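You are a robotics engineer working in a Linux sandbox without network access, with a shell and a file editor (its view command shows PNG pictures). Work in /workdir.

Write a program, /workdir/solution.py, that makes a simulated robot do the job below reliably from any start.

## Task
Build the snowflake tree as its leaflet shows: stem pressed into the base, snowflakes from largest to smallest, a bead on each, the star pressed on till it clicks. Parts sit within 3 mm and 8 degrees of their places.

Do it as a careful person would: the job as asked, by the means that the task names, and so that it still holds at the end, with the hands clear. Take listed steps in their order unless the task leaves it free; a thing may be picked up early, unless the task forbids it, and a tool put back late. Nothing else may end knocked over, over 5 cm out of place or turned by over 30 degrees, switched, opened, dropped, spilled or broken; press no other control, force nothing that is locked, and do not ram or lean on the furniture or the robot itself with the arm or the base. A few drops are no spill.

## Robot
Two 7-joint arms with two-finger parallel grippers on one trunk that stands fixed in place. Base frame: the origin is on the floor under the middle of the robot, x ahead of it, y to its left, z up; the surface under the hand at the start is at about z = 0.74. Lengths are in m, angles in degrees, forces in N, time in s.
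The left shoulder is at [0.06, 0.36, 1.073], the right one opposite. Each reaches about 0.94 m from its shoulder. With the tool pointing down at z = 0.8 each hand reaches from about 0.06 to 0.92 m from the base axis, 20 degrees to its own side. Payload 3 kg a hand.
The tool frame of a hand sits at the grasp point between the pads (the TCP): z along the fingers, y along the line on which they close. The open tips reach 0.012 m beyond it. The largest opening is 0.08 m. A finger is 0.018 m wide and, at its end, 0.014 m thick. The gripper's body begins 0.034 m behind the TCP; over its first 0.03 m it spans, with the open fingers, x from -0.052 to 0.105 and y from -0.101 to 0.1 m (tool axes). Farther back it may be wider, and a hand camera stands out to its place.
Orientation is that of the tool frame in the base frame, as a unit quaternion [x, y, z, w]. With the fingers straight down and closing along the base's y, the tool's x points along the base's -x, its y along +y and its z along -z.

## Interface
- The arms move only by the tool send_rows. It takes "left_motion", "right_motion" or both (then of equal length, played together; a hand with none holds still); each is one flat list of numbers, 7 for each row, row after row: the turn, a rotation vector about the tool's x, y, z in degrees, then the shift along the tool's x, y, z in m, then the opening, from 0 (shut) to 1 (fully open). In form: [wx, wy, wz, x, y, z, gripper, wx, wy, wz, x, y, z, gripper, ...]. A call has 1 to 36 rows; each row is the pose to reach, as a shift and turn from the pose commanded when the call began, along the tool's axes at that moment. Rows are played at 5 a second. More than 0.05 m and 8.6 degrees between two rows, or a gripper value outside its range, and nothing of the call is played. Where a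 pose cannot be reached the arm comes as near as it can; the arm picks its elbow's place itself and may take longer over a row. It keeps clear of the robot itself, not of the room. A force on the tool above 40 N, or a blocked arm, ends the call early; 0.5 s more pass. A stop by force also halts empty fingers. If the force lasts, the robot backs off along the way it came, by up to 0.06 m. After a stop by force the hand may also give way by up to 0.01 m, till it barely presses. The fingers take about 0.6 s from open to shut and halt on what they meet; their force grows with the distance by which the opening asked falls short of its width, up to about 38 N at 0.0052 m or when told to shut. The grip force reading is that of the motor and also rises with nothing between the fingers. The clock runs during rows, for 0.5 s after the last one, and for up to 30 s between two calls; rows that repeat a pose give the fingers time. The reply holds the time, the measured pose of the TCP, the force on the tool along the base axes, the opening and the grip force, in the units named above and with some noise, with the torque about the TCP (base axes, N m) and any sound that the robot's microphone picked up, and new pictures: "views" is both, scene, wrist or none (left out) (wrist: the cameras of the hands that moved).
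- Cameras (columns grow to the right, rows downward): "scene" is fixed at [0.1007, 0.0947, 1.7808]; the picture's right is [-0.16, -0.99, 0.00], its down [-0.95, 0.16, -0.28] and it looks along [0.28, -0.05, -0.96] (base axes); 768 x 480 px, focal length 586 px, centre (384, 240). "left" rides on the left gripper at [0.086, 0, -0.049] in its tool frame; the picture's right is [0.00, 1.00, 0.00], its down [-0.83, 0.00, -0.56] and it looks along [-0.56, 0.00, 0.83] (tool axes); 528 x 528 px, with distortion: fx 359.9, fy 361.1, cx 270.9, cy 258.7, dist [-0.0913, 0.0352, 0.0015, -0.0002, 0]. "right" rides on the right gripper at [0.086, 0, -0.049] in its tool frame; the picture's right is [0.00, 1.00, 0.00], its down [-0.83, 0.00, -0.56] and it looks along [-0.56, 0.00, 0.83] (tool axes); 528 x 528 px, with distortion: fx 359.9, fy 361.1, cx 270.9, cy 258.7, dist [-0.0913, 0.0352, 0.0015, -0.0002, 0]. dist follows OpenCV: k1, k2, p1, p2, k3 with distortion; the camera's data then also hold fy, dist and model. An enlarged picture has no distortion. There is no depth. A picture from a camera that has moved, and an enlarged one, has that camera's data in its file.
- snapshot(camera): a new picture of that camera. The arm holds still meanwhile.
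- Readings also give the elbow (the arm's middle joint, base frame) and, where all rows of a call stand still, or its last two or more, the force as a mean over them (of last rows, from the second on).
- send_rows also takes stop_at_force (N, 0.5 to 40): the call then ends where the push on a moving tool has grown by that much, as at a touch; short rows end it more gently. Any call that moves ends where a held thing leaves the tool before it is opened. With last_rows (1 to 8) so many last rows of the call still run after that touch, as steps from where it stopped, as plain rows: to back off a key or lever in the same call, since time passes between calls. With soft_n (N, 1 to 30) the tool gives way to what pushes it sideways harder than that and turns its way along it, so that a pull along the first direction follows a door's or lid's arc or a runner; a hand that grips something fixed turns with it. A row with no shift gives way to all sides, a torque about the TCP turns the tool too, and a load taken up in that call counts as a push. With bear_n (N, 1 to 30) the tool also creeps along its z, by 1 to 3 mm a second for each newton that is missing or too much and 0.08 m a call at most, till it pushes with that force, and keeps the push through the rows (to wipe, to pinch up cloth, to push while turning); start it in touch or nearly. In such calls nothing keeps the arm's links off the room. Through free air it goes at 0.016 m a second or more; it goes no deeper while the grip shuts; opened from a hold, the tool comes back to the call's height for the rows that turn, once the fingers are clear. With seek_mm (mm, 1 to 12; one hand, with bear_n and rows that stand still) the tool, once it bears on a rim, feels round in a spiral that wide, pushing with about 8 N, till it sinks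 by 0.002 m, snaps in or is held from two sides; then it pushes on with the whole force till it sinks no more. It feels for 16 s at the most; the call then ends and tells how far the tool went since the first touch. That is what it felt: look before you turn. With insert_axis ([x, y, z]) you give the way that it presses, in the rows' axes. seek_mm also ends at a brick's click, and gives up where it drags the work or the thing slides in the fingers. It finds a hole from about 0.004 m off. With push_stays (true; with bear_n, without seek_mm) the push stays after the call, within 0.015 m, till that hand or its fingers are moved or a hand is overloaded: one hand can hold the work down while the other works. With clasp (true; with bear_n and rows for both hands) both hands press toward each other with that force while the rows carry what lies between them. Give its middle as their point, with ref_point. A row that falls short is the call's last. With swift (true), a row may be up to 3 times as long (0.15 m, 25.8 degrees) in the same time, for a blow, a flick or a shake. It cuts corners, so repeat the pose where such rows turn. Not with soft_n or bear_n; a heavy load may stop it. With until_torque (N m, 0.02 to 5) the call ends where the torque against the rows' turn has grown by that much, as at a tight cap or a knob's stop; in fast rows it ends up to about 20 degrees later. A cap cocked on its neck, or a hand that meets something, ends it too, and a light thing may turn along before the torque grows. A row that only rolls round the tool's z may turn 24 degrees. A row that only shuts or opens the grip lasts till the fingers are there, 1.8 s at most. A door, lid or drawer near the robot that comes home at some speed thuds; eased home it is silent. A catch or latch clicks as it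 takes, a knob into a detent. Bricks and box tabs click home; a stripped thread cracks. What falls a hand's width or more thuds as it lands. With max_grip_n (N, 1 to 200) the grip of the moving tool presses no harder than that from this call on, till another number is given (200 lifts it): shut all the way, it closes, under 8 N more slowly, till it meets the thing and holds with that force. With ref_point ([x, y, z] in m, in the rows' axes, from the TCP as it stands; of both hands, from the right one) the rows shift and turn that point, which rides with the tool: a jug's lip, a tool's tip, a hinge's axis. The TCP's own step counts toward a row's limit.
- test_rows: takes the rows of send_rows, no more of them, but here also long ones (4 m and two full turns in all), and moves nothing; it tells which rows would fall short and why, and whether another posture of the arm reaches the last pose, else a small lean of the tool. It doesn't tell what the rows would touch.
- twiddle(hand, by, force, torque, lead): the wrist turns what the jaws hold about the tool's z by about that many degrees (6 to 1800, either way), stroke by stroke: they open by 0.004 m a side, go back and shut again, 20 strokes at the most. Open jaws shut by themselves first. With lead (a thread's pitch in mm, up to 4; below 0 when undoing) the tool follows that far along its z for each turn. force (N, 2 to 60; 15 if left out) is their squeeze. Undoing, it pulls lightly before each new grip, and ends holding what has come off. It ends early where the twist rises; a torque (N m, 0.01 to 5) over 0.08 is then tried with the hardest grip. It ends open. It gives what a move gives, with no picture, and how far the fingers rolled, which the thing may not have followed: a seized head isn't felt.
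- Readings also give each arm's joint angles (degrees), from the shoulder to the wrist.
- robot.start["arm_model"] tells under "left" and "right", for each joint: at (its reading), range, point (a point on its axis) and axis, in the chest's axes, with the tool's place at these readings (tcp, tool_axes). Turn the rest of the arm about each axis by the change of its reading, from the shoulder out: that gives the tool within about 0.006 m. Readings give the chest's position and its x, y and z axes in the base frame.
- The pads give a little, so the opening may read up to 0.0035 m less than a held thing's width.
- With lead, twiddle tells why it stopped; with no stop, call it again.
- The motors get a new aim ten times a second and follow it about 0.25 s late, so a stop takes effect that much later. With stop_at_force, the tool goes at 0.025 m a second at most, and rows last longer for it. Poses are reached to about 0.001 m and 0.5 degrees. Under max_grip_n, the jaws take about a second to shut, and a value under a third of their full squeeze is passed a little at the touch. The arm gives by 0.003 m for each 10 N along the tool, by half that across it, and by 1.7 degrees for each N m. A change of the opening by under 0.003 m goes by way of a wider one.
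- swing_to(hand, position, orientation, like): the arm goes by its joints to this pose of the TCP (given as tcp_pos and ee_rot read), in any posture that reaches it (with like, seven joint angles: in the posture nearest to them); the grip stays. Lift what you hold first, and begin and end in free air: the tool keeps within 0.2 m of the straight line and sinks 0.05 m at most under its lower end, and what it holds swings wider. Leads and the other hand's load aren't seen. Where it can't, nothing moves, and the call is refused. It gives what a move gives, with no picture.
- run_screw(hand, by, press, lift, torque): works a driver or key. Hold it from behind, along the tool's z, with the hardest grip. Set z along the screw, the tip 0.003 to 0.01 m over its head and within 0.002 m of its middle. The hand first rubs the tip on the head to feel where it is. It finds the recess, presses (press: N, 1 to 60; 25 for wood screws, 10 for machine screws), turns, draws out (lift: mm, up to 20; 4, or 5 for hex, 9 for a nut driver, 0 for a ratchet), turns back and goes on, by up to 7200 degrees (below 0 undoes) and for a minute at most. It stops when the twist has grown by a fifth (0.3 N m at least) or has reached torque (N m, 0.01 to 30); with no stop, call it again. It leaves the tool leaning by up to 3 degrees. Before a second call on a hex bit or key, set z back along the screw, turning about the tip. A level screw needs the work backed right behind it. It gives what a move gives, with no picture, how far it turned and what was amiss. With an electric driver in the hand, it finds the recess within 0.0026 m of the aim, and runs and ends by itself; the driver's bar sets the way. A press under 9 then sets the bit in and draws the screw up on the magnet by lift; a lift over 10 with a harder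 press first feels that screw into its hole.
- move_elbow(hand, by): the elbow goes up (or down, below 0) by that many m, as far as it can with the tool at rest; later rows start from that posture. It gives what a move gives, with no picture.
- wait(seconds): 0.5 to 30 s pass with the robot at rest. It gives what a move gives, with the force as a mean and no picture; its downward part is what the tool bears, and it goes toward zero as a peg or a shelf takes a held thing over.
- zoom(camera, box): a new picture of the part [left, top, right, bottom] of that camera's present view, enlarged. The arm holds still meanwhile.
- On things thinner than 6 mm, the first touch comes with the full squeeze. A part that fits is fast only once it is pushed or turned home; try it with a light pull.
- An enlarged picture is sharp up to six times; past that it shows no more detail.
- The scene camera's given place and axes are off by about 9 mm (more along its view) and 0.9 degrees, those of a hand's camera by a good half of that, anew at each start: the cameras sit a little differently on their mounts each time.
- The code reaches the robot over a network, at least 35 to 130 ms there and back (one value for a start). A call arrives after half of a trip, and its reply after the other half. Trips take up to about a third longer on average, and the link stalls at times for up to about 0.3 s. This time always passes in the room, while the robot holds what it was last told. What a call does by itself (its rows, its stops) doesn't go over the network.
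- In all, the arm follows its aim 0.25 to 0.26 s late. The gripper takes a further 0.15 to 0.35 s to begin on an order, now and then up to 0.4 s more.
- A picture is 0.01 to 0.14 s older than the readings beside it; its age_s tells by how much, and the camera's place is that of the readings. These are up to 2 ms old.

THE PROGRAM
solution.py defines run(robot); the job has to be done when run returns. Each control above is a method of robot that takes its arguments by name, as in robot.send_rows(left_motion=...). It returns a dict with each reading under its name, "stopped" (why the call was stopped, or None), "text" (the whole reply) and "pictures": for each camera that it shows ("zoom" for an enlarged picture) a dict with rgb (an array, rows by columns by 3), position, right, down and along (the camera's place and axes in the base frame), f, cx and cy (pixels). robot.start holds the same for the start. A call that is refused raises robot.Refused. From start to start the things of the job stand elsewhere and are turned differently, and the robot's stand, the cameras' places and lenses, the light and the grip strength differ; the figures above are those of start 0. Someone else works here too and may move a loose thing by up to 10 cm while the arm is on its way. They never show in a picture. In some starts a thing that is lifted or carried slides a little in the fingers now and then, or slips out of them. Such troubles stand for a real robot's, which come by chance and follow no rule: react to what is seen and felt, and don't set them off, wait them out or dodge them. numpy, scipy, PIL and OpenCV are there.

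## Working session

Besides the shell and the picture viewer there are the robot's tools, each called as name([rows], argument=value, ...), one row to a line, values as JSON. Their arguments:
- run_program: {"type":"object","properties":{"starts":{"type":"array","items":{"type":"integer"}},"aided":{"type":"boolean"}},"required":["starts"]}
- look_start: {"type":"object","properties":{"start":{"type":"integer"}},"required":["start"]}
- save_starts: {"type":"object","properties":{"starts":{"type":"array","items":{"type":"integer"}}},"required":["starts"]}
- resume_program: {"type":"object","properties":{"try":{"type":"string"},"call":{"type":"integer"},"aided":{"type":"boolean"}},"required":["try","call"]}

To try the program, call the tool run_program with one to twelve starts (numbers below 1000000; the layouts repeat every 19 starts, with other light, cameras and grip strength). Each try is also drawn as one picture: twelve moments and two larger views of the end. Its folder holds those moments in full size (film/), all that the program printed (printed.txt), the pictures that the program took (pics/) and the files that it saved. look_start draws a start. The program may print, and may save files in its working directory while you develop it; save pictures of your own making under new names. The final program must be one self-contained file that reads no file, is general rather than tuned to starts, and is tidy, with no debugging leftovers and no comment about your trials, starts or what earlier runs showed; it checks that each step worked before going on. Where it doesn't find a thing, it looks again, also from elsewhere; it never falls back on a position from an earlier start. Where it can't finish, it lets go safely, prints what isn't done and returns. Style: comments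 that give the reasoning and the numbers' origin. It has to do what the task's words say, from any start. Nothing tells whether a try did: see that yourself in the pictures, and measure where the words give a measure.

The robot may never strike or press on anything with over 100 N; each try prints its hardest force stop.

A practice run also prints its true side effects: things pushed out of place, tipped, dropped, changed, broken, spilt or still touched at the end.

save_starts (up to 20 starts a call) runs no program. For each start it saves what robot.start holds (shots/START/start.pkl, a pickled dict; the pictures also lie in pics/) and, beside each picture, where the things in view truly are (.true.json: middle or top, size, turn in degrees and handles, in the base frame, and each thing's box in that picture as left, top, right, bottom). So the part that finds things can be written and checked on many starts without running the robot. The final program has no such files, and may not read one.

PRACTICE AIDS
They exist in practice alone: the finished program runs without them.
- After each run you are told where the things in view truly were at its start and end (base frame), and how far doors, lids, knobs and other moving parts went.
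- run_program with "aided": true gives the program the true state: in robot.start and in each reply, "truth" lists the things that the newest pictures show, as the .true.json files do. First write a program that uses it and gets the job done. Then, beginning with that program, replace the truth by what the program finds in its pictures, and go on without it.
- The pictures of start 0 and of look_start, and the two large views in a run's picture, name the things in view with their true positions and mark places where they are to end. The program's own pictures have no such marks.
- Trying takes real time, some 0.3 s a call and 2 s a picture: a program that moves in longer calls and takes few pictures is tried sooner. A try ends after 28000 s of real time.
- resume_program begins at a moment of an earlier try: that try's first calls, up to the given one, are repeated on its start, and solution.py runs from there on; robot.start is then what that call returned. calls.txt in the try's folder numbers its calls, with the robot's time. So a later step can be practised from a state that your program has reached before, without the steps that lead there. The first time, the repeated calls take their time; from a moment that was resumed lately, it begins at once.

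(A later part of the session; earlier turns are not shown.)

View /tmp/a.png

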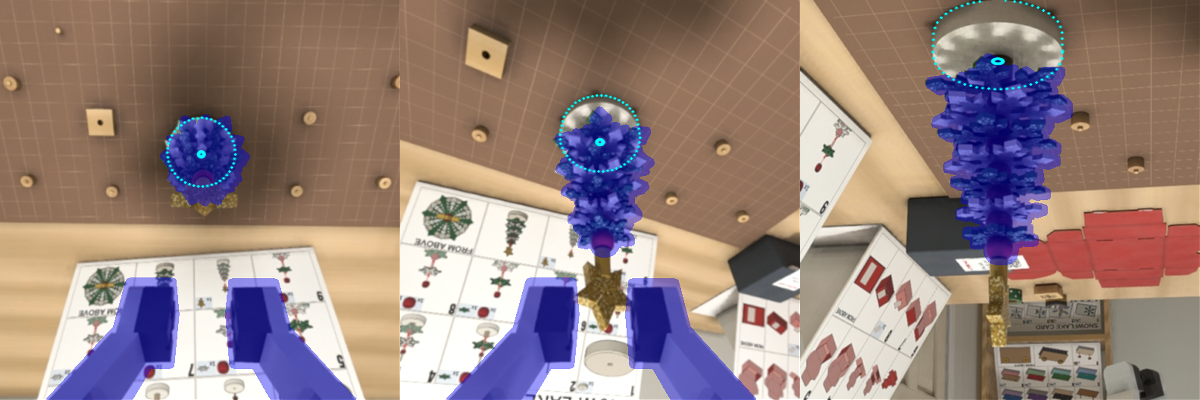

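```bash
cd /workdir; md5sum solution.py final_v2.py; wc -l dev/*.py | tail -5; cat dev/p7_scout.py
```

```text
7e2edc31f313cff1a964e9bf7eef730b  solution.py
7e2edc31f313cff1a964e9bf7eef730b  final_v2.py
    18 dev/t7.py
    12 dev/t8.py
    15 dev/t9.py
    15 dev/yaws.py
  3911 total
# ------------------------------------------------------------------ looking

# Each hand's views for calibration and survey: aim from the mat's middle (y toward the hand's side), distance,
# heading and lean. Steep and slanting views from opposite sides tell the mat's height from the camera's
# seat; no heading is along the grid, whose thin lines drop out along rows of pixels.
SURVEY = [((0.0, 0.14), 0.40, 200, 25), ((0.0, 0.16), 0.44, 240, -5), ((0.03, 0.16), 0.44, 155, -5),
          ((0.0, 0.08), 0.44, 110, -5), ((0.0, 0.20), 0.38, 65, 34), ((0.02, 0.10), 0.37, 20, 34)]


def framing(shape, place):
    """Points that an enlarged picture has to hold to show the part with a margin."""
    return apply(place, shape.corners * 1.15)


class Scout:
    """Both arms and what they know of the table. One arm works at a time, and the other is parked."""

    def __init__(self, robot):
        readings = dict(robot.start)
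        self.sounds = []  # of catches that took or came loose since the last part was picked up
        self.arms = [Arm(robot, side, readings, self.sounds) for side in ("left", "right")]
        self.world = World()
        self.parked = set()
        self.unfound = []  # names and shapes of the parts whose place is not known

    def other(self, arm):
        return self.arms[arm is self.arms[0]]

    def nearer(self, spot):
        """The nearer arm, unless only the other has an empty hand."""
        return min(self.arms, key=lambda arm: (arm.load is not None, apart(arm.shoulder, spot)))

    def viewpoint(self, arm, aim, distance, heading, lean):
        """The hand pose that has `aim` in the middle of the picture, moved toward easy reach if need be."""
        hand = pose(hand_turn(heading, lean))
        camera = hand @ arm.mount
        hand = shifted(hand, aim - distance * camera[:3, 2] - camera[:3, 3])
        easy = unit((arm.shoulder + [0.45, 0, 0] - hand[:3, 3]) * [1, 1, 0])
        return min((shifted(hand, easy * moved) for moved in np.arange(0, 0.25, 0.02)),
                   key=lambda moved: max(arm.strain(moved), 5))

    def view_from(self, arm, aim, distance, heading, lean):
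        """A list of the one view taken from there, or an empty one if the hand cannot get there."""
        hand = self.viewpoint(arm, aim, distance, heading, lean)
        if self.world.mat is not None:
            room = widened(self.world.heights(), 0.02)
            hand = shifted(hand, UP * max(0.0, arm.rise_needed(hand, room, arm.gap) + 0.03))
        if arm.strain(hand) > 5 or not self.reaches(arm, hand):
            return []
        self.go(arm, hand)
        return [arm.look()]

    def park(self, arm):
        """Out of the other hand's way, with the camera looking at the tree's top from the side."""
        if arm not in self.parked:
            aim = np.array([0.6, 0, 0.95]) if self.world.tree is None else self.world.tree[:3, 3] + UP * 0.15
            sight = aim - (arm.shoulder + [0.33, 0.15 * arm.sign, 0.02])
            lean = angle_between(unit(sight), -UP) - 34  # the camera looks 34 degrees off the fingers
            spot = self.viewpoint(arm, aim, np.linalg.norm(sight), bearing(-sight), -lean)
            heights = self.world.heights()
            if arm.flipped:
                arm.line(shifted(arm.hand, UP * max((spot - arm.hand)[2, 3], 0.0)))
                arm.unwind(spot, heights)
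            arm.travel(spot, heights)
            if arm.wound_up and not arm.load:
                arm.unwind(spot, heights)
            self.parked.add(arm)

    def call_up(self, arm):
        """Park the other arm, and this one too if it has to be unwound."""
        self.park(self.other(arm))
        if arm.flipped or arm.wound_up and not arm.load:
            self.park(arm)

    def reaches(self, arm, *poses):
        self.call_up(arm)
        return arm.reaches(*poses)

    def go(self, arm, hand, above=0.0):
        """Go to that height above a pose, with the forearm so placed that the hand can go on down to it."""
        self.call_up(arm)
        self.parked.discard(arm)
        arm.travel(shifted(hand, UP * above), self.world.heights(), above)

    def survey(self):
        """Find the mat, calibrate both cameras on it, map the ground and find the parts."""
        world, views = self.world, []
        height = TABLE_GUESS + MAT_THICKNESS
        for ahead, aside in ((0.58, 0.15), (0.45, 0.3), (0.72, 0.2), (0.6, 0.0)):
            for arm in self.arms:
                for view in self.view_from(arm, np.array([ahead, aside * arm.sign, height]), 0.52, 180, 15):
                    view.learn_cast()
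                    views.append(view)
            mat = find_mat(views, height) if views else None
            if mat is not None:
                break
        else:
            raise GiveUp("the mat was not found")
        results = []
        for arm in reversed(self.arms):
            own = []
            for turn in (0, 12):  # a second round, turned a little, if the grid does not fit
                for (ahead, aside), distance, heading, lean in SURVEY:
                    own += self.view_from(arm, apply(mat, [ahead, aside * arm.sign, 0]), distance,
                                          (heading + turn) * arm.sign, lean)
                *result, share = calibrate(own[::-1] if turn else own, arm.lens)
                if share > 0.7:
                    break
            else:
                raise GiveUp(f"the {arm.side} camera could not be calibrated")
            arm.lens.doubt = 0.0008
            results.append(result)
            views += own
        height, turn = np.mean(results, axis=0)
        mat = pose(turn_about("z", wrapped(turn, 90)), [*mat[:2, 3], height])
        for reach in (0.02, 0.005):  # it was first seen through uncalibrated cameras
            mat = world.mat = fit(alone(MAT), mat, views, [0.01, 0.01, 0.1, 20, 20, 0.01], reach=reach)[0]
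        world.ground, world.floor = map_ground(views, world.mat)
        self.unfound = ([("base", BASE), ("stem", STEM), ("star", STAR)] + [("bead", BEAD)] * 7
                        + [(f"flake {level + 1}", flake) for level, flake in enumerate(FLAKES)])
        self.find_in(views, world.on_mat(CELL_PLACES, 0.15))
        self.sweep()
        if self.unfound:
            raise GiveUp("these were not found: " + ", ".join(name for name, _ in self.unfound))
        for part in world.loose:
            world.note_fixture(part)

    def find_in(self, views, area, support=0.0):
        """Look for the unfound parts in these views, within an area of the map."""
        world = self.world
        for name, shape in dict.fromkeys(self.unfound if views else ()):
            free = area & (world.floor < world.mat[2, 3] + 0.03)
            for part in world.loose:
                if part.shape.colour == shape.colour:  # seen aslant, a bead would pass for a higher one beside it
                    free &= ~within(part.place[:3, 3], 0.015 + (support if shape is BEAD else 0))
            if world.tree is not None:
                free &= ~within(world.tree[:3, 3], 0.012)
            wanted = self.unfound.count((name, shape))
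            for place in find_all(shape, views, world, free, wanted, support) if free.any() else ():
                self.unfound.remove((name, shape))
                if shape is BASE:
                    world.tree = pose(world.mat[:3, :3], [*place[:2, 3], world.mat[2, 3] - BASE.bottom])
                    world.built = alone(BASE)
                else:
                    world.loose.append(Part(name, shape, place))

    def look_round(self, spot, distance):
        """Views of a spot from up to four sides."""
        arm = self.nearer(spot)
        aim = np.array([spot[0], spot[1], self.world.mat[2, 3]])
        return [view for heading, lean in ((230, 10), (160, 10), (90, 15), (30, 34))
                for view in self.view_from(arm, aim, distance, heading * arm.sign, lean)]

    def miss_knocked(self, views, spot):
        """A part that falls may knock others away: those near the spot that are not in their places are unfound."""
        world = self.world
        for part in world.loose:
            if apart(part.place[:3, 3], spot) < 0.12:
                heights = world.blinds(part)
                clear = [view for view in views if view.shows(view.project(part.place[:3, 3]))
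                         and in_sight(apply(part.place, part.shape.corners), view.eye, heights).mean() > 0.7]
                place, quality = fit(alone(part.shape), part.place, clear, [3, 3, 5, 2, 2, 1], heights=heights)
                if clear and (quality < GOOD_FIT or difference(place, part.place)[0] > 0.004):
                    self.lose(part)

    def lose(self, part):
        self.world.forget(part)
        self.unfound.append((part.name, part.shape))

    def search(self, views, area):
        """Look for the unfound parts on the ground, and then on top of other things."""
        self.find_in(views, area)
        world = self.world
        tops = np.where(world.ground < world.mat[2, 3] + 0.03, world.heights() - world.mat[2, 3], 0)
        for support in np.arange(0.015, STEM.top, 0.015):
            that_high = widened((abs(tops - support) < 0.01).astype(np.uint8), 0.02) > 0
            self.find_in(views, area & that_high, support)

    def sweep(self):
        """Look for the unfound parts over the whole mat and the table round it."""
        for ahead, aside in ((0, 0.2), (0, -0.2), (0.15, 0), (-0.12, 0), (0, 0.45), (0, -0.45)):
            if self.unfound:
                spot = apply(self.world.mat, [ahead, aside, 0])
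                self.search(self.look_round(spot, 0.40), within(spot, 0.32))

    def find_tree_again(self):
        """The base lies loose, so someone may have moved it, with all that is on it."""
        world = self.world
        area = within(world.tree[:3, 3], 0.13)
        known = world.fixtures.copy()
        world.fixtures[within(world.tree[:3, 3], 0.16)] = world.tree[2, 3] + STEM.top  # it may be anywhere in there
        try:
            views = self.look_round(world.tree[:3, 3], 0.38)
        finally:
            world.fixtures = known
        seeds = [world.tree]
        for shape, seat in world.built[-2:]:  # a small flake alone is lost among those under it
            seeds += sightings(shape, views, world, area, 3, seat[2, 3] - BASE.bottom - rests(shape)[0][1])
        fits = [fit(self.tree_top(), pose(world.tree[:3, :3], [*seed[:2, 3], world.tree[2, 3]]), views,
                    [0.01, 0.01, 8, 5, 5, 0.3], spins(10, 20, 30) if len(world.built) > 2 else ()) for seed in seeds]
        place, quality = max(fits, key=lambda entry: entry[1])
        if quality < FAINT_FIT:
            raise Mishap("the tree is not found again")
        turn = turn_about("z", bearing(place[:3, 0]) - bearing(world.tree[:3, 0]))
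        world.built = [(shape, pose(turn) @ seat if shape.step else seat) for shape, seat in world.built]
        world.tree[:2, 3], world.sway = place[:2, 3], np.zeros(3)

    def look_at(self, arm, part):
        """A list of one enlarged view of a loose part, or an empty one if other things hide two thirds of it."""
        in_view = in_sight(apply(part.place, part.shape.corners), arm.eye_at(arm.hand), self.world.blinds(part))
        return [arm.look(framing(part.shape, part.place))] if in_view.mean() > 0.33 else []

    def refit(self, part, place, views, turn, shift, reach):
        """Fit a loose part to one view, which tells little about height and tilt, or a shift along a lying stem."""
        along = 0.4 if part.shape is STEM and place[2, 2] < 0.9 else shift
        pivot = pose(turn_about("z", bearing(place[:3, 2])), place[:3, 3])
        return fit(alone(part.shape), place, views, [1, 1, turn, along, shift, 0.3], (), pivot, reach,
                   self.world.blinds(part))

    def inspect(self, arm, part):
        """Refine the part's place from where the hand is; returns how far it was off (m, degrees)."""
        world, shape, before = self.world, part.shape, part.place
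        place, views = before, self.look_at(arm, part)
        if views and shape is BEAD:  # the way its axis points is plain only from near by
            place, _ = fit(alone(shape), place, views, [8, 8, 8, 5, 5, 1.5], tilts(20, 45, 70, 90),
                           reach=0.008, heights=world.blinds(part))
            place = world.grounded(shape, world.rested(shape, shape.upright(place)), views[0].eye)
        if views:
            place, quality = self.refit(part, place, views, 8, 5, 0.008)
            if quality < GOOD_FIT:
                raise Mishap("it is not where it was seen")
            part.place = world.rested(shape, shape.like(before, place))
        return difference(before, part.place)

    def is_still_there(self, arm, part):
        """A last look with the fingers round the part, where it is shaded and may be half hidden."""
        views = self.look_at(arm, part)
        place, quality = self.refit(part, part.place, views, 3, 2, 0.005)
        return not views or (quality > FAINT_FIT and difference(place, part.place)[0] < 0.0035)

    def watch(self, arm, points):
        """The parked camera's view of what this arm is doing."""
        view = self.other(arm).look(points)
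        arm.hide_in(view, HAND_BOXES)
        return view

    def inspect_load(self, arm, views):
        """Refine how the part lies in the fingers; returns how far it was off (m, degrees)."""
        load, shape = arm.load, arm.load.shape
        guess = arm.hand @ load.placing
        # It turns most easily about the line between the pads. Each step of the search moves its far end by 8 mm.
        pivot = pose(arm.hand[:3, :3], guess[:3, 3] if shape is BEAD else apply(arm.hand, UP * PAD_MIDDLE))
        lever = np.linalg.norm(apply(guess, shape.corners) - pivot[:3, 3], axis=1).max()
        step = min(11.0, np.degrees(0.008 / lever))
        turns = [np.multiply(axis, way * step) for axis in ((0, 1, 0), (0, 2, 0), (1, 0, 0), (0, 0, 1), (0, 3, 0))
                 for way in (1, -1)]
        along_pads, reach = (1.5, 0.006) if shape is BEAD else (2.5, 0.008)
        place, quality = fit(STEM_OVER_BASE if shape is STEM else alone(shape), guess, views,
                             [4, 8, 4, along_pads, 1, 1.5], turns, pivot, reach)
        if quality < GOOD_FIT:
            raise Mishap("it cannot be made out in the fingers")
        load.placing = np.linalg.inv(arm.hand) @ shape.like(guess, place)
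        hide(shape.pieces, place, views)
        return difference(guess, arm.hand @ load.placing)

    def tree_top(self):
        """What shows of the tree from above: the star or the stem's free end, and the last flake or the base."""
        built = self.world.built
        widest = [entry for entry in built if entry[0].kind in ("base", "flake")][-1]
        if len(built) == 1 or built[-1][0] is STAR:
            return [widest] if len(built) == 1 else [built[-1], widest]
        return alone(bare_stem(max([0.024] + [seat[2, 3] + shape.top for shape, seat in built[2:]]))) + [widest]

    def inspect_tree(self, views):
        """Refine where the empty base stands, or later how the stem sways. False if the tree is not there."""
        world = self.world
        empty = len(world.built) == 1
        place, quality = fit(self.tree_top(), world.swayed_tree, views,
                             [0.01, 0.01, 0.01, 3, 3, 0.3] if empty else [0.5, 0.5, 0.1, 0.5, 0.5, 0.8])
        if quality < (GOOD_FIT if empty else FAINT_FIT):
            return False
        if empty:
            world.tree[:2, 3] = place[:2, 3]
        else:
            world.sway = (apply(place, UP * STEM.top) - world.tree[:3, 3]) * [1, 1, 0]
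        return True

    def inspect_finished(self):
        """Measure how the finished tree leans and how star and flakes are turned; each hides some of the next."""
        world = self.world
        arm, ahead = self.nearer(world.tree[:3, 3]), bearing(world.tree[:3, 0])
        # From above the lean shows best, and from 45 degrees the lower flakes.
        views = [view for height, distance, heading, lean in ((0.19, 0.22, 180, 15), (0.09, 0.28, 205, -11))
                 for view in self.view_from(arm, apply(world.tree, UP * height), distance,
                                            ahead + heading * arm.sign, lean)]
        views.append(self.watch(arm, np.vstack([framing(shape, world.tree @ seat) for shape, seat in world.built[2:]])))
        for index, (shape, seat) in reversed(list(enumerate(world.built))[2:]):
            place = world.swayed_tree @ seat
            if shape.step:
                place, quality = fit(alone(shape), place, views, [1, 1, 8, *[3 if shape is STAR else 1.5] * 2, 1.5],
                                     spins(10, 20, 30))
                if quality < (GOOD_FIT if shape is STAR else FAINT_FIT):
                    raise Mishap(f"a {shape.kind} is not seen on the finished tree")
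                world.built[index] = shape, pose(turn_about("z", bearing(place[:3, 0]) - ahead), seat[:3, 3])
            if shape is STAR:
                world.sway = (place - world.tree)[:3, 3] * [1, 1, 0] * STEM.top / seat[2, 3]
            hide(shape.pieces, place, views, 1)
```

```bash
cd /workdir; cat dev/t68.py; cat dev/t61.py; cat dev/build.sh; wc -l dev/p*.py
```

```text
__name__='x'
exec(open('/workdir/dev/t61.py').read())
def files(run): return sorted(glob.glob(f'runs/{run}/pics/*.png'), key=lambda f:int(f.split('/')[-1].split('_')[0]))
def view_of(B,f,side=None):
    side=side or ('left' if 'left' in f else 'right'); arm=B.arms[side=='right']; v=View(pic(f),arm.lens)
    hand=v.given@np.linalg.inv(arm.mount); arm.readings[side+'_tcp_pos']=hand[:3,3]; arm.readings[side+'_ee_rot']=Rotation.from_matrix(hand[:3,:3]).as_quat()
    arm.readings[side+'_finger_gap']=.02; arm.hide_in(v); return v,side
def base_in(B,vs,built,reach=.008):
    w=B.world
    for shape,seat in FINISHED_TREE[2:built]: hide(shape.pieces,w.tree@seat,vs,4)
    return fit(alone(BASE),w.tree,vs,[.01,.01,.01,5,5,.3],reach=reach)
ims=[]
for run in sys.argv[1:]:
    B=setup(run); w=B.world; s=int(run.split('start')[1]); nominal=[t for t in truth(s) if 'stem' in t['name']][0]['centre'][:2]+np.array([.04,.15])
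    fs=files(run)[-3:]; a,side=view_of(B,fs[0]); b,_=view_of(B,fs[1]); c,_=view_of(B,fs[2],'left' if side=='right' else 'right')
    p,q=base_in(B,[a,b,c],16)
    print('   ',run,'survey',((w.tree[:2,3]-nominal)*1e3).round(1),'final',((p[:2,3]-nominal)*1e3).round(1),'q %.2f'%q,flush=True)
    if '398' in run:
        ims=[picture_of(v,[(BASE,p)],400,False) for v in (a,b,c)]; montage(ims,3)
        for call,built in ((557,14),(631,16)):
            vs,_=views_before(B,run,call); p,q=base_in(B,vs,built); print('       at',call,((p[:2,3]-nominal)*1e3).round(1),'q %.2f'%q)
exec(open('/workdir/dev/off2.py').read())
import sys
def views_before(B, run, call, n=4):
    fs=[f for f in sorted(glob.glob(f'runs/{run}/pics/*.png'), key=lambda f:int(f.split('/')[-1].split('_')[0])) if not _re.search('/000_|scene|zoom',f) and int(f.split('/')[-1].split('_')[0])<=call][-n:]
    vs=[]
    for f in fs:
        side='left' if 'left' in f else 'right'; arm=B.arms[side=='right']; v=View(pic(f),arm.lens)
        hand=v.given@np.linalg.inv(arm.mount); arm.readings[side+'_tcp_pos']=hand[:3,3]; arm.readings[side+'_ee_rot']=Rotation.from_matrix(hand[:3,:3]).as_quat()
        arm.hide_in(v); vs.append(v)
    return vs, fs
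def setup(run):
    B,views,T=replay(run); w=B.world
    w.ground,w.floor=map_ground(views,w.mat)
    B.unfound=[("base", BASE), ("stem", STEM), ("star", STAR)] + [("bead", BEAD)] * 7+[(f"flake {l+1}", f) for l,f in enumerate(FLAKES)]
    B.find_in(views,w.on_mat(CELL_PLACES,.15)); print(B.unfound)
    for p in w.loose: w.note_fixture(p)
    return B
if __name__=='__main__':
    run='039_start2'; B=setup(run); w=B.world; w.loose=[]; w.built=list(FINISHED_TREE)
    _fit=fit; Q=[]
    def fit(*a,**k):
        r=_fit(*a,**k); Q.append((r[1],r[0][:3,3])); return r
    for call,tree in ((713,(.641,-.031)),(784,(.70,-.03)),(846,(.645,.066)),(868,(.645,.066))):
        vs,fs=views_before(B,run,call); w.tree[:2,3]=tree; w.loose=[]; B.unfound=[('star',STAR)]; Q.clear()
        B.search(vs, within(np.array({713:(.641,-.031),784:(.608,-.025),846:(.68,-.055),868:(.585,-.228)}[call]),.2))
        print(call,[f[-14:] for f in fs],[p.place[:3,3].round(3) for p in w.loose], [(round(q,2),p.round(3)) for q,p in sorted(Q,key=lambda e:-e[0])[:2]])
        cv2.imwrite(f'/tmp/v{call}.png',np.hstack([cv2.imread(f) for f in fs]))
#!/bin/bash
cd /workdir
cat dev/head.py dev/p[1-9]_*.py > solution.py
[ "$1" = final ] || cat dev/debug.py >> solution.py
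[ "$1" = exp ] && cat dev/exp.py >> solution.py
python -c "import ast;ast.parse(open('/workdir/solution.py').read())" && wc -l solution.py
   194 dev/p1_pictures.py
    87 dev/p2_calib.py
   243 dev/p3_shapes.py
   290 dev/p4_world.py
   316 dev/p5_arm.py
   178 dev/p6_plan.py
   309 dev/p7_scout.py
   553 dev/p8_job.py
  2170 total
```

```bash
cd /workdir; sed -n 1,280p dev/p8_job.py
```

```text
# ------------------------------------------------------------------ the job

TRIES = 10
GRIP_FORCE = {"flake": 25, "bead": 15, "stem": 200, "star": 200}  # 200 is no limit: these two are pressed


def seat_of(shape, level=0):
    """A part's place in the tree's frame. The collar is 24 mm high, a flake 4 mm and a bead 15 mm.

    The leaflet's view from above has the green flakes' tips and the star along the mat, and the white
    flakes' tips between the green ones.
    """
    height = {"stem": 0.0, "flake": 0.026 + 0.019 * level, "bead": 0.0355 + 0.019 * level, "star": 0.193}[shape.kind]
    return pose(turn_about("z", 90 if shape.colour in ("green", "gold") else 0), UP * height)


def askew(shape, seat):
    """How far a flake or the star is turned from the way that the leaflet shows."""
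    return wrapped(bearing(seat[:3, 0]) - bearing(seat_of(shape)[:3, 0]), shape.step) if shape.step else 0.0


def entry_of(shape, level=0):
    """How far over its seat a part is when it just meets the base or the stem's tip."""
    return -STEM.bottom if shape is STEM else STEM.top - seat_of(shape, level)[2, 3] - shape.bottom


STEPS = ([("stem", STEM, 0)] + [(f"{shape.kind} {level + 1}", shape, level) for level, flake in enumerate(FLAKES)
                                for shape in (flake, BEAD)] + [("star", STAR, 0)])
FINISHED_TREE = alone(BASE) + [(shape, seat_of(shape, level)) for _, shape, level in STEPS[:-1]]


class Builder(Scout):
    """Handles the parts, and sets right what goes wrong with them."""

    def __init__(self, robot):
        super().__init__(robot)
        self.troubles = Mishap, robot.Refused
        self.plan = None  # the one under way
        self.failed = []  # those that ended in a mishap
        self.handy = []  # beads that can wait where they lie
        self.home = None  # where the tree belongs while it is moved aside

    @property
    def steps_left(self):
        return STEPS[max(len(self.world.built) - 1, 0):]

    @property
    def clicked(self):
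        return bool(self.sounds) and self.sounds[-1] != "pop"

    # ---- taking and carrying

    def choose(self, parts, target):
        """A plan for the nearest of these parts that can be set down quietly, else for any; or None."""
        world, loud = self.world, None
        for part in sorted(parts, key=lambda part: apart(part.place[:3, 3], target.seat[:3, 3])):
            found = plans(self.arms, part, world.heights(part), target, self.failed)
            if not found and np.any((world.ground > world.floor) & within(part.place[:3, 3], 0.04)):
                found = plans(self.arms, part, world.heights(part, overhangs=False), target, self.failed,
                              widened(world.heights(part), 0.004))
            for plan in found[:8]:
                if self.reaches(plan.arm, shifted(plan.hand, UP * 0.06), plan.hand,
                                shifted(plan.end, UP * (target.most_fall + 0.03)), shifted(plan.end, UP * plan.fall)):
                    if plan.fall < QUIET_FALL + 0.005:
                        return plan
                    loud = loud or plan
                    break
        return loud

    def grip(self, plan):
        """Shut the fingers on the part. False if it has shifted so far that the grip has to be chosen anew."""
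        self.plan = plan
        part, arm, hand, shape = plan.part, plan.arm, plan.hand, plan.part.shape
        placing = np.linalg.inv(hand) @ part.place
        above = plan.way_out * max(0.04, apply(part.place, shape.corners)[:, 2].max() + 0.027 - hand[2, 3])
        arm.set_fingers(plan.width + SLACK)
        self.go(arm, shifted(hand, above * [1, 1, 0]), above[2])
        shift, turn = self.inspect(arm, part)
        if shift > 0.003 or turn > 12:
            return False
        if shape is BEAD:
            hand = shifted(hand, part.place[:3, 3] - apply(hand, placing[:3, 3]))
        else:
            hand = part.place @ np.linalg.inv(placing)
        arm.settle(shifted(hand, above))
        # Slowly where a finger could meet the mat or the table, which do not give.
        touched = arm.feel_to(shifted(hand, plan.way_out * 0.015), 0.004) or arm.leant or arm.feel_to(hand, 0.0012)
        if arm.leant or touched and arm.hand[2, 3] > hand[2, 3] + 0.003:
            raise Mishap("the hand met something on the way down")
        arm.settle(pose(hand[:3, :3], [*hand[:2, 3], np.clip(arm.hand[2, 3], hand[2, 3], hand[2, 3] + 0.001)]))
        if not self.is_still_there(arm, part):
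            arm.line(shifted(arm.hand, above))
            self.failed.append(plan)
            return False
        tips = apply(hand, finger_skin(round(arm.gap * 1000)))[:, 2].min()
        if shape is not BEAD and tips < self.world.level_at(hand[:3, 3]) + TIP_ROOM + 0.001:
            # A thin part that lies on the ground needs every millimetre of the pads: feel for the ground.
            arm.feel_to(shifted(hand, -UP * 2 * TIP_ROOM), 0.0007)
            arm.line(shifted(arm.hand, UP * 0.0005))
        arm.set_fingers(0.0, GRIP_FORCE[shape.kind])
        least = BEAD.top - BEAD.bottom if shape is BEAD else plan.width
        if not least - 0.0045 < arm.gap < plan.width + 0.003:  # the pads give by up to 3.5 mm
            raise Mishap(f"the fingers closed to {arm.gap * 1000:.0f} mm, not on its {plan.width * 1000:.0f} mm")
        arm.load = Load(part, np.linalg.inv(arm.hand) @ part.place, arm.gap, arm.hand)
        if shape.kind != "flake":  # closing draws the part into the middle between the pads
            arm.load.placing[1, 3] -= arm.load.placing[1, 3] if shape is BEAD else arm.load.held_point[1]
        if shape is BEAD and arm.gap < least + 0.001:  # by its flat ends
            arm.load.placing[:3, :3] = turn_about("x", 90)
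        self.world.forget(part)
        return True

    def pick(self, plan):
        """Grip the part and lift it off its post. False if the grip has to be chosen anew."""
        if not self.grip(plan):
            return False
        arm = plan.arm
        if arm.line(shifted(arm.hand, plan.way_out * LIFT), 0.005, stop_at_force=12):
            arm.line(arm.load.taken_at, 0.005, stop_at_force=12)
            arm.set_fingers(plan.width + SLACK)
            raise Mishap("it does not come free")
        return True

    def show_star(self, arm):
        """The hand's own camera sees only the star's edge, so turn its face to the parked camera for a look."""
        straight = arm.hand
        face = bearing((straight @ arm.load.placing)[:3, 1])
        away = wrapped(bearing(self.other(arm).hand[:3, 3] - straight[:3, 3]) - face, 180)
        turned = pose(turn_about("z", away - np.clip(away, -35, 35)) @ straight[:3, :3], straight[:3, 3])
        if arm.strain(turned) < np.inf:
            arm.line(turned)
        points = framing(STAR, arm.hand @ arm.load.placing)
        self.inspect_load(arm, [self.watch(arm, points), arm.look(points)])
        arm.line(straight)

    def bring(self, arm, target_of, entry, at_tree=True):
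        """Hold the load true over its seat, 4 mm above where it starts to engage (`entry` over the seat).

        Returns the hand pose that seats it and how far above that the hand has to stop.
        """
        load = arm.load

        def aim(**costs):
            _, hand, fall = target_of().best_hand(arm, load.shape, load.placing, load.gap + 0.001, arm.hand, **costs)
            if hand is None:
                raise Mishap("it lies in the fingers so that it cannot be seated")
            return hand, fall

        def look(below):
            points = framing(load.shape, arm.hand @ load.placing)
            if load.shape is STEM:  # its foot matters, and the base's hole
                points = points[STEM.corners[:, 2] < 0.03]
            points = np.vstack([points, points - UP * below])
            views = [arm.look(points)]
            if load.shape is STAR or arm.hand[2, 2] > -0.6:  # the hand's own camera then sees too little
                views.append(self.watch(arm, points))
            self.inspect_load(arm, views)
            return views

        for _ in range(3):
            hand, fall = aim()
            self.go(arm, shifted(hand, UP * fall), entry + 0.018 - fall)
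            if load.shape is STAR and abs(load.placing[1, 1]) > 0.7:
                self.show_star(arm)
            views = look(0.03)
            if not at_tree or self.inspect_tree(views):
                break
            arm.line(shifted(arm.hand, UP * 0.03))
            self.find_tree_again()
        else:
            raise Mishap("the tree cannot be made out under it")
        for _ in range(6):
            hand, fall = aim(cost_per_degree=1)  # now that it is there, the hand keeps its heading if it can
            shift, turn = difference(arm.hand @ load.placing, shifted(hand, UP * (entry + 0.004)) @ load.placing)
            if shift < 0.0012 and turn < (4 if load.shape is BEAD else 2):
                return hand, fall
            if turn > 5:  # a large turn swings the part down, so it is made higher up
                arm.line(shifted(hand, UP * (entry + 0.018)))
            arm.settle(shifted(hand, UP * (entry + 0.004)), 0.0006)
            look(0.01)
        raise Mishap("it does not stay put in the fingers")

    def let_go(self, arm, above):
        """Open the fingers if they are shut, and draw the hand straight up to that height."""
        # A leaning finger may lie under one of the star's points or the printer's label: it goes back as it came.
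        hooks = (arm.load and arm.load.shape is STAR and arm.hand[2, 2] > -0.98
                 or arm.rise_needed(arm.hand, self.world.ground, arm.gap) > 0.02)
        arm.set_fingers(arm.opening or min(arm.gap + SLACK, FULL_OPENING))
        if hooks:
            arm.line(arm.hand @ pose(place=-UP * 0.04), 0.008)
        arm.line(shifted(arm.hand, UP * max(above - arm.hand[2, 3], 0.0)), 0.015)

    # ---- putting parts on the tree

    def tree_target(self, shape, level=0):
        """The seat, moved under the stem's tip as that sways."""
        world = self.world
        # A threaded part may be let go once it is 15 mm down the stem.
        most_fall = 0.002 if shape in (STEM, STAR) else entry_of(shape, level) - 0.015
        return Target(shifted(world.tree @ seat_of(shape, level), world.sway), world.heights(), most_fall)

    def thread(self, arm, level):
        """Thread the load on the stem, take it down as far as the hand can go and let go."""
        world, load, shape = self.world, arm.load, arm.load.shape
        entry = entry_of(shape, level)
        for _ in range(4):
            hand, fall = self.bring(arm, lambda: self.tree_target(shape, level), entry)
            # On the tip it would tilt in the fingers under less force than can be felt, so look as well.
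            stopped = arm.line(shifted(hand, UP * (entry - 0.010)), 0.002, stop_at_force=TOUCH)
            shift, turn = self.inspect_load(arm, [arm.look(framing(shape, arm.hand @ load.placing))])
            if not stopped and shift < 0.003 and turn < (12 if shape is BEAD else 5):
                break
            arm.line(shifted(arm.hand, UP * 0.025), 0.005)
        else:
            raise Mishap("it does not go onto the stem")
        # The way down ends on the upright, which also sets a swaying stem straight.
        arm.feel_to(shifted(hand, UP * max(fall, 0.001) - world.sway), 0.004)
        self.let_go(arm, world.tree[2, 3] + STEM.top + 0.045)

    def press(self, arm, height):
        """The click comes at 8 to 15 N. The arm gives 3 mm for each 10 N, so it aims well under the seat's height."""
        for force in (16, 24, 32):
            if not self.clicked:
                arm.line(shifted(arm.hand, UP * (height - 0.012 - arm.hand[2, 3])), 0.0007, stop_at_force=force)

    def press_home(self, arm):
        """Press the stem into the base, or the star onto the stem, till it clicks."""
        shape = arm.load.shape
        entry = entry_of(shape)
        for _ in range(4):
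            hand, _ = self.bring(arm, lambda: self.tree_target(shape), entry)
            arm.line(shifted(hand, UP * 0.002), 0.001, stop_at_force=TOUCH + 1)
            if arm.hand[2, 3] - hand[2, 3] > entry - 0.005:  # on the rim: feel round for the hole
                arm.send([arm.hand] * 5, bear_n=8, seek_mm=3, insert_axis=(-UP @ arm.hand[:3, :3]).tolist())
            if arm.hand[2, 3] - hand[2, 3] < entry - 0.005:
                self.press(arm, hand[2, 3])
            if self.clicked:
                break
            arm.line(shifted(hand, UP * (entry + 0.018)), 0.004)
        else:
            raise Mishap("it does not click home")
        self.let_go_upright(arm)

    def let_go_upright(self, arm, turn=0.0):
        """Bring the held stem or star over the base's hole, turn it by so much, and let go."""
        world, load = self.world, arm.load
        held = apply(arm.hand, load.held_point)
        upright = pose(turn_about("z", turn), [*world.tree[:2, 3], held[2]]) @ shifted(arm.hand, -held)
        arm.line(upright, 0.001, stop_at_force=8)
        world.sway = np.zeros(3)
        self.let_go(arm, (world.tree @ seat_of(load.shape))[2, 3] + load.shape.top + 0.045)

    def check_seat(self, views):
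        """Where the next part is on the tree, or None, and whether that is its seat: then it counts as built."""
        world, (_, shape, level) = self.world, self.steps_left[0]
        seat = seat_of(shape, level)
        place, quality = fit(alone(bare_stem(0.024) if shape is STEM else shape), world.swayed_tree @ seat, views,
                             [3, 3, 8, 1.5, 1.5, 4], spins(10, 20, 30) if shape.step else (), reach=0.006)
        found = np.linalg.inv(world.swayed_tree @ seat) @ place
        if quality < GOOD_FIT or apart(found[:3, 3], (0, 0)) > 0.005 or found[2, 3] < -0.006:
            return None, False
        # A part in its seat measures up to 2.5 mm and 3 degrees off. A bead's round outline hardly shows a tilt.
        lies_flat = found[2, 3] < 0.005 and (shape is BEAD or angle_between(found[:3, 2], UP) < 6)
        seated = self.clicked if shape in (STEM, STAR) else lies_flat
        if seated:
            world.built.append((shape, seat @ pose(turn_about("z", bearing(found[:3, 0]) if shape.step else 0))))
        return place, seated

    def put_on(self):
        """One try at putting the next part on the tree."""
        world, (name, shape, level) = self.world, self.steps_left[0]
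        if all(part.shape is not shape for part in world.loose):
            self.sweep()
        parts = [part for part in world.loose if part.shape is shape]
        if not parts:
            raise GiveUp(f"{name} is not found")
        # One that is stuck on the stem has to be seated before another goes on.
        parts = [part for part in parts if apart(part.place[:3, 3], world.tree[:3, 3]) < 0.01] or parts
        if shape.kind == "flake" and any(self.set_aside([cover]) for cover in world.lying_on(parts[0])):
            return
        plan = self.choose(parts, self.tree_target(shape, level))
```

```bash
cd /workdir; sed -n 280,553p dev/p8_job.py
```

```text
        plan = self.choose(parts, self.tree_target(shape, level))
        if plan is None:
            if not (self.set_aside(parts) or self.move_tree_off(parts) or shape is BEAD and self.push_out(parts[0])):
                print(f"{name}: no hand gets at it as it seems to lie")
                self.find_again(parts[0], self.arms[0])
        elif self.pick(plan):
            arm = plan.arm
            self.sounds.clear()
            if shape in (STEM, STAR):
                self.press_home(arm)
            else:
                self.thread(arm, level)
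            points = np.vstack([framing(shape, world.tree @ seat_of(shape, level)),
                                apply(world.tree, ring(0.01, STEM.top))])
            views = [arm.look(points)] + ([self.watch(arm, points)] if shape is STAR else [])
            if not self.check_seat(views)[1]:
                raise Mishap("it is not seen in its seat")
            if shape is not STAR:
                self.inspect_tree(views)

    # ---- the finishing touches

    def straighten(self):
        """Take the tree by its star and stand it upright, with the star fast and facing as the leaflet shows."""
        seat = self.world.built[-1][1]
        plan = self.choose([Part("tree", STAR, self.world.swayed_tree @ seat)], self.tree_target(STAR))
        if plan and self.grip(plan):
            self.press(plan.arm, plan.arm.hand[2, 3])
            self.let_go_upright(plan.arm, -askew(STAR, seat))

    def turn_flake(self, shape, seat):
        """Take a tip of a flake on the tree between the fingers, as in a fork, and lead it round to its place."""
        place, room = self.world.swayed_tree @ seat, widened(self.world.heights(built=alone(BASE)), 0.01)
        width = 0.29 * shape.radius  # of the diamond, which begins at 0.66 of the radius
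        # Leaning by 45 degrees, with their leading corner level with the flake, the fingers pass the flakes
        # above and below it with 4 mm to spare. At the lowest one, 40 degrees keep the camera off the posts.
        corner, back = pose(place=[0.009, 0, -0.012]), pose(place=-UP * 0.05)
        ways = [(lean, arm, pose(hand_turn(tip, -lean), towards(tip) * (0.66 * shape.radius + 0.003)) @ corner)
                for lean in (45, 40) for arm in self.arms for tip in range(0, 360, 60)]
        for _, arm, fork in sorted(ways, key=lambda way: (-way[0], way[1].strain(place @ way[2]))):
            arc = [place @ pose(turn_about("z", turn)) @ fork for turn in np.linspace(0, -askew(shape, seat), 12)]
            if all(arm.strain(hand) < 5 and arm.rise_needed(hand, room, 0.03) < 0 for hand in arc) \
                    and self.reaches(arm, arc[0] @ back, arc[0], arc[-1]):
                arm.set_fingers(width + 0.007)
                self.go(arm, arc[0] @ back)
                arm.settle(arc[0] @ pose(place=-UP * 0.025))
                if not arm.feel_to(arc[0], 0.002):
                    arm.settle(arc[0])
                    arm.set_fingers(width + 0.001)  # squeezing the diamond's wedge would push the tree away
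                    arm.send(arc + arc[-1:], stop_at_force=TOUCH + 2)
                    arm.set_fingers(width + 0.007)
                arm.line(arm.hand @ back, 0.005)
                return
        raise GiveUp("no hand gets at a flake that has been knocked round")

    def true_up(self):
        """One round of checking the finished tree and setting it right. True if nothing was amiss.

        The job allows 3 mm and 8 degrees, of which a third is left for the errors of measuring. The stem's
        play in the base alone is 3 mm at the star, and a part that falls on the tree may turn a flake.
        """
        world = self.world
        try:
            self.inspect_finished()
        except Mishap:
            self.find_tree_again()
            return False
        turned = [(shape, seat) for shape, seat in world.built if abs(askew(shape, seat)) > 5.3]
        if np.linalg.norm(world.sway) > 0.0016 or not self.clicked or turned and turned[-1][0] is STAR:
            self.straighten()
        elif turned:
            self.turn_flake(*turned[0])  # those above it may turn along, so the lowest comes first
        else:
            return True
        return False

    # ---- moving parts about, and setting mishaps right

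    def free_seat(self, shape, side):
        """A place on the mat with room for the flat part and the fingers, before the tree and toward that side."""
        world = self.world
        turn, lift = rests(shape)[-1][:2]
        room = world.room_on_mat(world.heights() + within(world.tree[:3, 3], 0.1))
        handy = world.tree[:2, 3] + [-0.11, 0.1 * np.sign(side[1] - world.tree[1, 3])]
        costs = np.linalg.norm(CELL_PLACES - handy, axis=-1) + 20 * np.maximum(shape.radius + 0.025 - room, 0)
        return pose(turn, [*CELL_PLACES.reshape(-1, 2)[np.argmin(costs)], world.mat[2, 3] + lift])

    def aside_target(self, part):
        """A bead that is tipped by less than 44 degrees drops onto its flat end, and a tipped star onto its face."""
        seat, heights = self.free_seat(part.shape, part.place[:3, 3]), self.world.heights(part)
        if part.shape is not STAR:
            return Target(seat, heights, 0.008, (0, 20, 35, 90) if part.shape is BEAD else (0,))

        def cost_from(place):
            found = plans(self.arms, Part(part.name, STAR, place), heights, self.tree_target(STAR))
            return found[0].cost if found else np.inf

        # A hand has to lean far over a lying star's top to seat it, so it matters which way that points.
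        seats = [pose(turn_about("z", turn) @ seat[:3, :3], seat[:3, 3]) for turn in range(0, 360, 30)]
        return Target(min(seats, key=cost_from), heights, 0.04, (0, 30, 60))

    def set_aside(self, parts):
        """Move one of these parts to where it is easier to bring to the tree. False if no hand gets at any."""
        target = self.aside_target(parts[0])
        plan = None if parts[0].shape is STEM else self.choose(parts, target)  # a stem is no easier elsewhere
        if plan and self.pick(plan):
            hand, fall = self.bring(plan.arm, lambda: target, target.most_fall, at_tree=False)
            plan.arm.feel_to(shifted(hand, UP * max(fall - TIP_ROOM, 0.0005)), 0.0012)
            self.let_go(plan.arm, plan.arm.hand[2, 3] + 0.05)
            self.find_again(plan.part, plan.arm)
        return plan is not None

    def push_out(self, part):
        """Push a bead out of a corner where the fingers cannot get round it. False if they cannot get behind it."""
        world = self.world
        for plan in pushes(self.arms, part, world.heights(part), world.level_at(part.place[:3, 3]))[:8]:
            if self.reaches(plan.arm, shifted(plan.hand, UP * 0.06), plan.hand, plan.end):
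                self.plan, arm = plan, plan.arm
                arm.set_fingers(0.04)  # shut, they would hide it from the camera
                self.go(arm, plan.hand, 0.05)
                if self.inspect(arm, part)[0] < 0.003:
                    arm.set_fingers(0.0, GRIP_FORCE["bead"])
                    arm.settle(shifted(plan.hand, UP * 0.02))
                    blocked = arm.feel_to(plan.hand, 0.0012)
                    for _ in range(0 if blocked else 6):  # under leaning fingers it sticks and slips
                        if not arm.feel_to(plan.end, 0.002):
                            break
                    arm.line(shifted(arm.hand, UP * 0.05 - 0.004 * unit((plan.end - plan.hand)[:3, 3])), 0.01)
                    self.find_again(part, arm)
                return True
        return False

    def move_tree(self, spot):
        """Lift the tree by its stem or star, and set it down there. False if no hand can."""
        world = self.world
        shape = STEM if self.steps_left else STAR
        top = Part("tree", shape, world.swayed_tree @ seat_of(shape))
        way = (spot - world.tree[:3, 3]) * [1, 1, 0]
        plan = self.choose([top], Target(shifted(top.place, way), world.heights(built=[]), 0.002))
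        if plan and self.grip(plan):
            arm, taken_at = plan.arm, plan.arm.hand
            for offset in (0 * way, way):  # it may hang aslant, and must not drag its rim over the mat
                arm.line(shifted(taken_at, offset + UP * 0.018), 0.003, stop_at_force=10)
            arm.line(shifted(arm.hand, UP * (taken_at - arm.hand)[2, 3]), 0.002, stop_at_force=6)
            world.tree[:2, 3] += (arm.hand - taken_at)[:2, 3]
            self.let_go(arm, top.place[2, 3] + shape.top + 0.045)
            self.find_tree_again()
        return plan is not None

    def move_tree_off(self, parts):
        """Make room for hand and forearm at a part that has fallen close to the tree. False if that is no help."""
        world, start = self.world, self.world.tree[:3, 3].copy()
        part = min(parts, key=lambda part: apart(part.place[:3, 3], start))
        if len(world.built) < 2 or apart(part.place[:3, 3], start) < 0.01:
            return False
        room = world.room_on_mat(world.heights(part, built=[]))
        needed = np.linspace(BASE.radius - 2 * CELL, FLAKES[0].radius + 0.005, 20)  # things may touch the base now
        target = self.aside_target(part)
        ways = [towards(way) * distance for distance in (0.06, 0.11) for way in range(0, 360, 30)]
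        for way in sorted(ways, key=lambda way: -apart(start + way, part.place[:3, 3])):
            moved = [(shape, shifted(seat, way @ world.tree[:3, :3])) for shape, seat in world.built]
            if (np.all(room[cell_of(np.linspace(start, start + way, len(needed)))] >= needed)
                    and plans(self.arms, part, world.heights(part, moved), target)):
                self.home = start if self.home is None else self.home
                if self.move_tree(start + way):
                    return True
        return False

    def make_room(self):
        """Move the beads that could not be reached once the whole tree stands beside them."""
        world = self.world
        for _ in range(TRIES):
            target = self.tree_target(BEAD, len(FLAKES) - 1)
            beads = [part for part in world.loose if part.shape is BEAD and part not in self.handy]
            boxed_in = [part for part in beads
                        if not plans(self.arms, part, world.heights(part, FINISHED_TREE), target)]
            self.handy += [part for part in beads if part not in boxed_in]
            if not boxed_in:
                return
            with self.mending():
                if not self.set_aside(boxed_in):  # their turn may come while the tree is low
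                    self.handy += boxed_in

    def put_down(self, arm):
        """Lower the load as it was taken and let go: stem and star onto their holders, the others onto the mat."""
        load, hand = arm.load, arm.load.taken_at
        if load.shape not in (STEM, STAR):
            hand = shifted(hand, (self.free_seat(load.shape, hand[:3, 3]) - hand @ load.placing)[:3, 3])
        self.go(arm, hand, 0.04)
        arm.feel_to(hand, 0.002)

    def free_hand(self, arm):
        """Leave the hand empty and 5 cm over what it worked on."""
        for _ in range(2):
            if arm.load and arm.load.name != "tree":
                with contextlib.suppress(*self.troubles):
                    self.put_down(arm)
                    break
        self.let_go(arm, arm.hand[2, 3] + 0.05)

    @contextlib.contextmanager
    def mending(self):
        """After a mishap in the block, free the hand and find the part again."""
        self.plan = None
        try:
            yield
        except self.troubles as trouble:
            print(f"{self.plan.part.name if self.plan else 'between grips'}: {trouble}")
            if self.plan:
                self.failed.append(self.plan)
                self.free_hand(self.plan.arm)
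                with contextlib.suppress(*self.troubles):
                    self.find_again(self.plan.part, self.plan.arm)

    def find_again(self, part, arm):
        """Look round where the part lay or left the hand, which may be on the tree, and then everywhere."""
        world = self.world
        if part.name == "tree":
            self.find_tree_again()
            return
        spot = part.place[:3, 3] if part in world.loose else arm.hand[:3, 3]
        self.lose(part)
        views = self.look_round(spot, 0.30)
        was_due = part.shape is self.steps_left[0][1] and apart(spot, world.tree[:3, 3]) < 0.1
        place, seated = self.check_seat(views) if was_due else (None, False)
        if place is None:
            self.miss_knocked(views, spot)
            self.search(views, within(spot, 0.2))
            self.sweep()
        else:
            self.unfound.pop()
            if not seated:
                world.loose.append(Part(part.name, part.shape, place))

    def build(self):
        self.survey()
        for step in STEPS:
            for _ in range(TRIES):
                if step in self.steps_left:
                    self.make_room()
                    with self.mending():
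                        self.put_on()
            if step in self.steps_left:
                raise GiveUp(f"{step[0]} would not go on")
            for _ in range(3):
                if self.home is not None and apart(self.home, self.world.tree[:3, 3]) > 0.002:
                    with self.mending():
                        self.move_tree(self.home)
            self.home = None
        for _ in range(2 * TRIES):
            with self.mending():
                if self.true_up():
                    return
        raise GiveUp("the finished tree could not be set true")

    def stand_back(self):
        """Leave both hands empty and clear of the work."""
        for arm in sorted(self.arms, key=lambda arm: arm in self.parked):
            with contextlib.suppress(*self.troubles):
                if arm.load:
                    self.free_hand(arm)
                self.park(arm)


def run(robot):
    builder = Builder(robot)
    try:
        builder.build()
        print("The tree is built.")
    except Exception as reason:  # whatever stops the job, it is reported and the hands are left safe
        left = ", ".join(name for name, _, _ in builder.steps_left) or "the last check"
        print(f"Stopped, because {reason}. Not done: {left}.")
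    finally:
        builder.stand_back()
```

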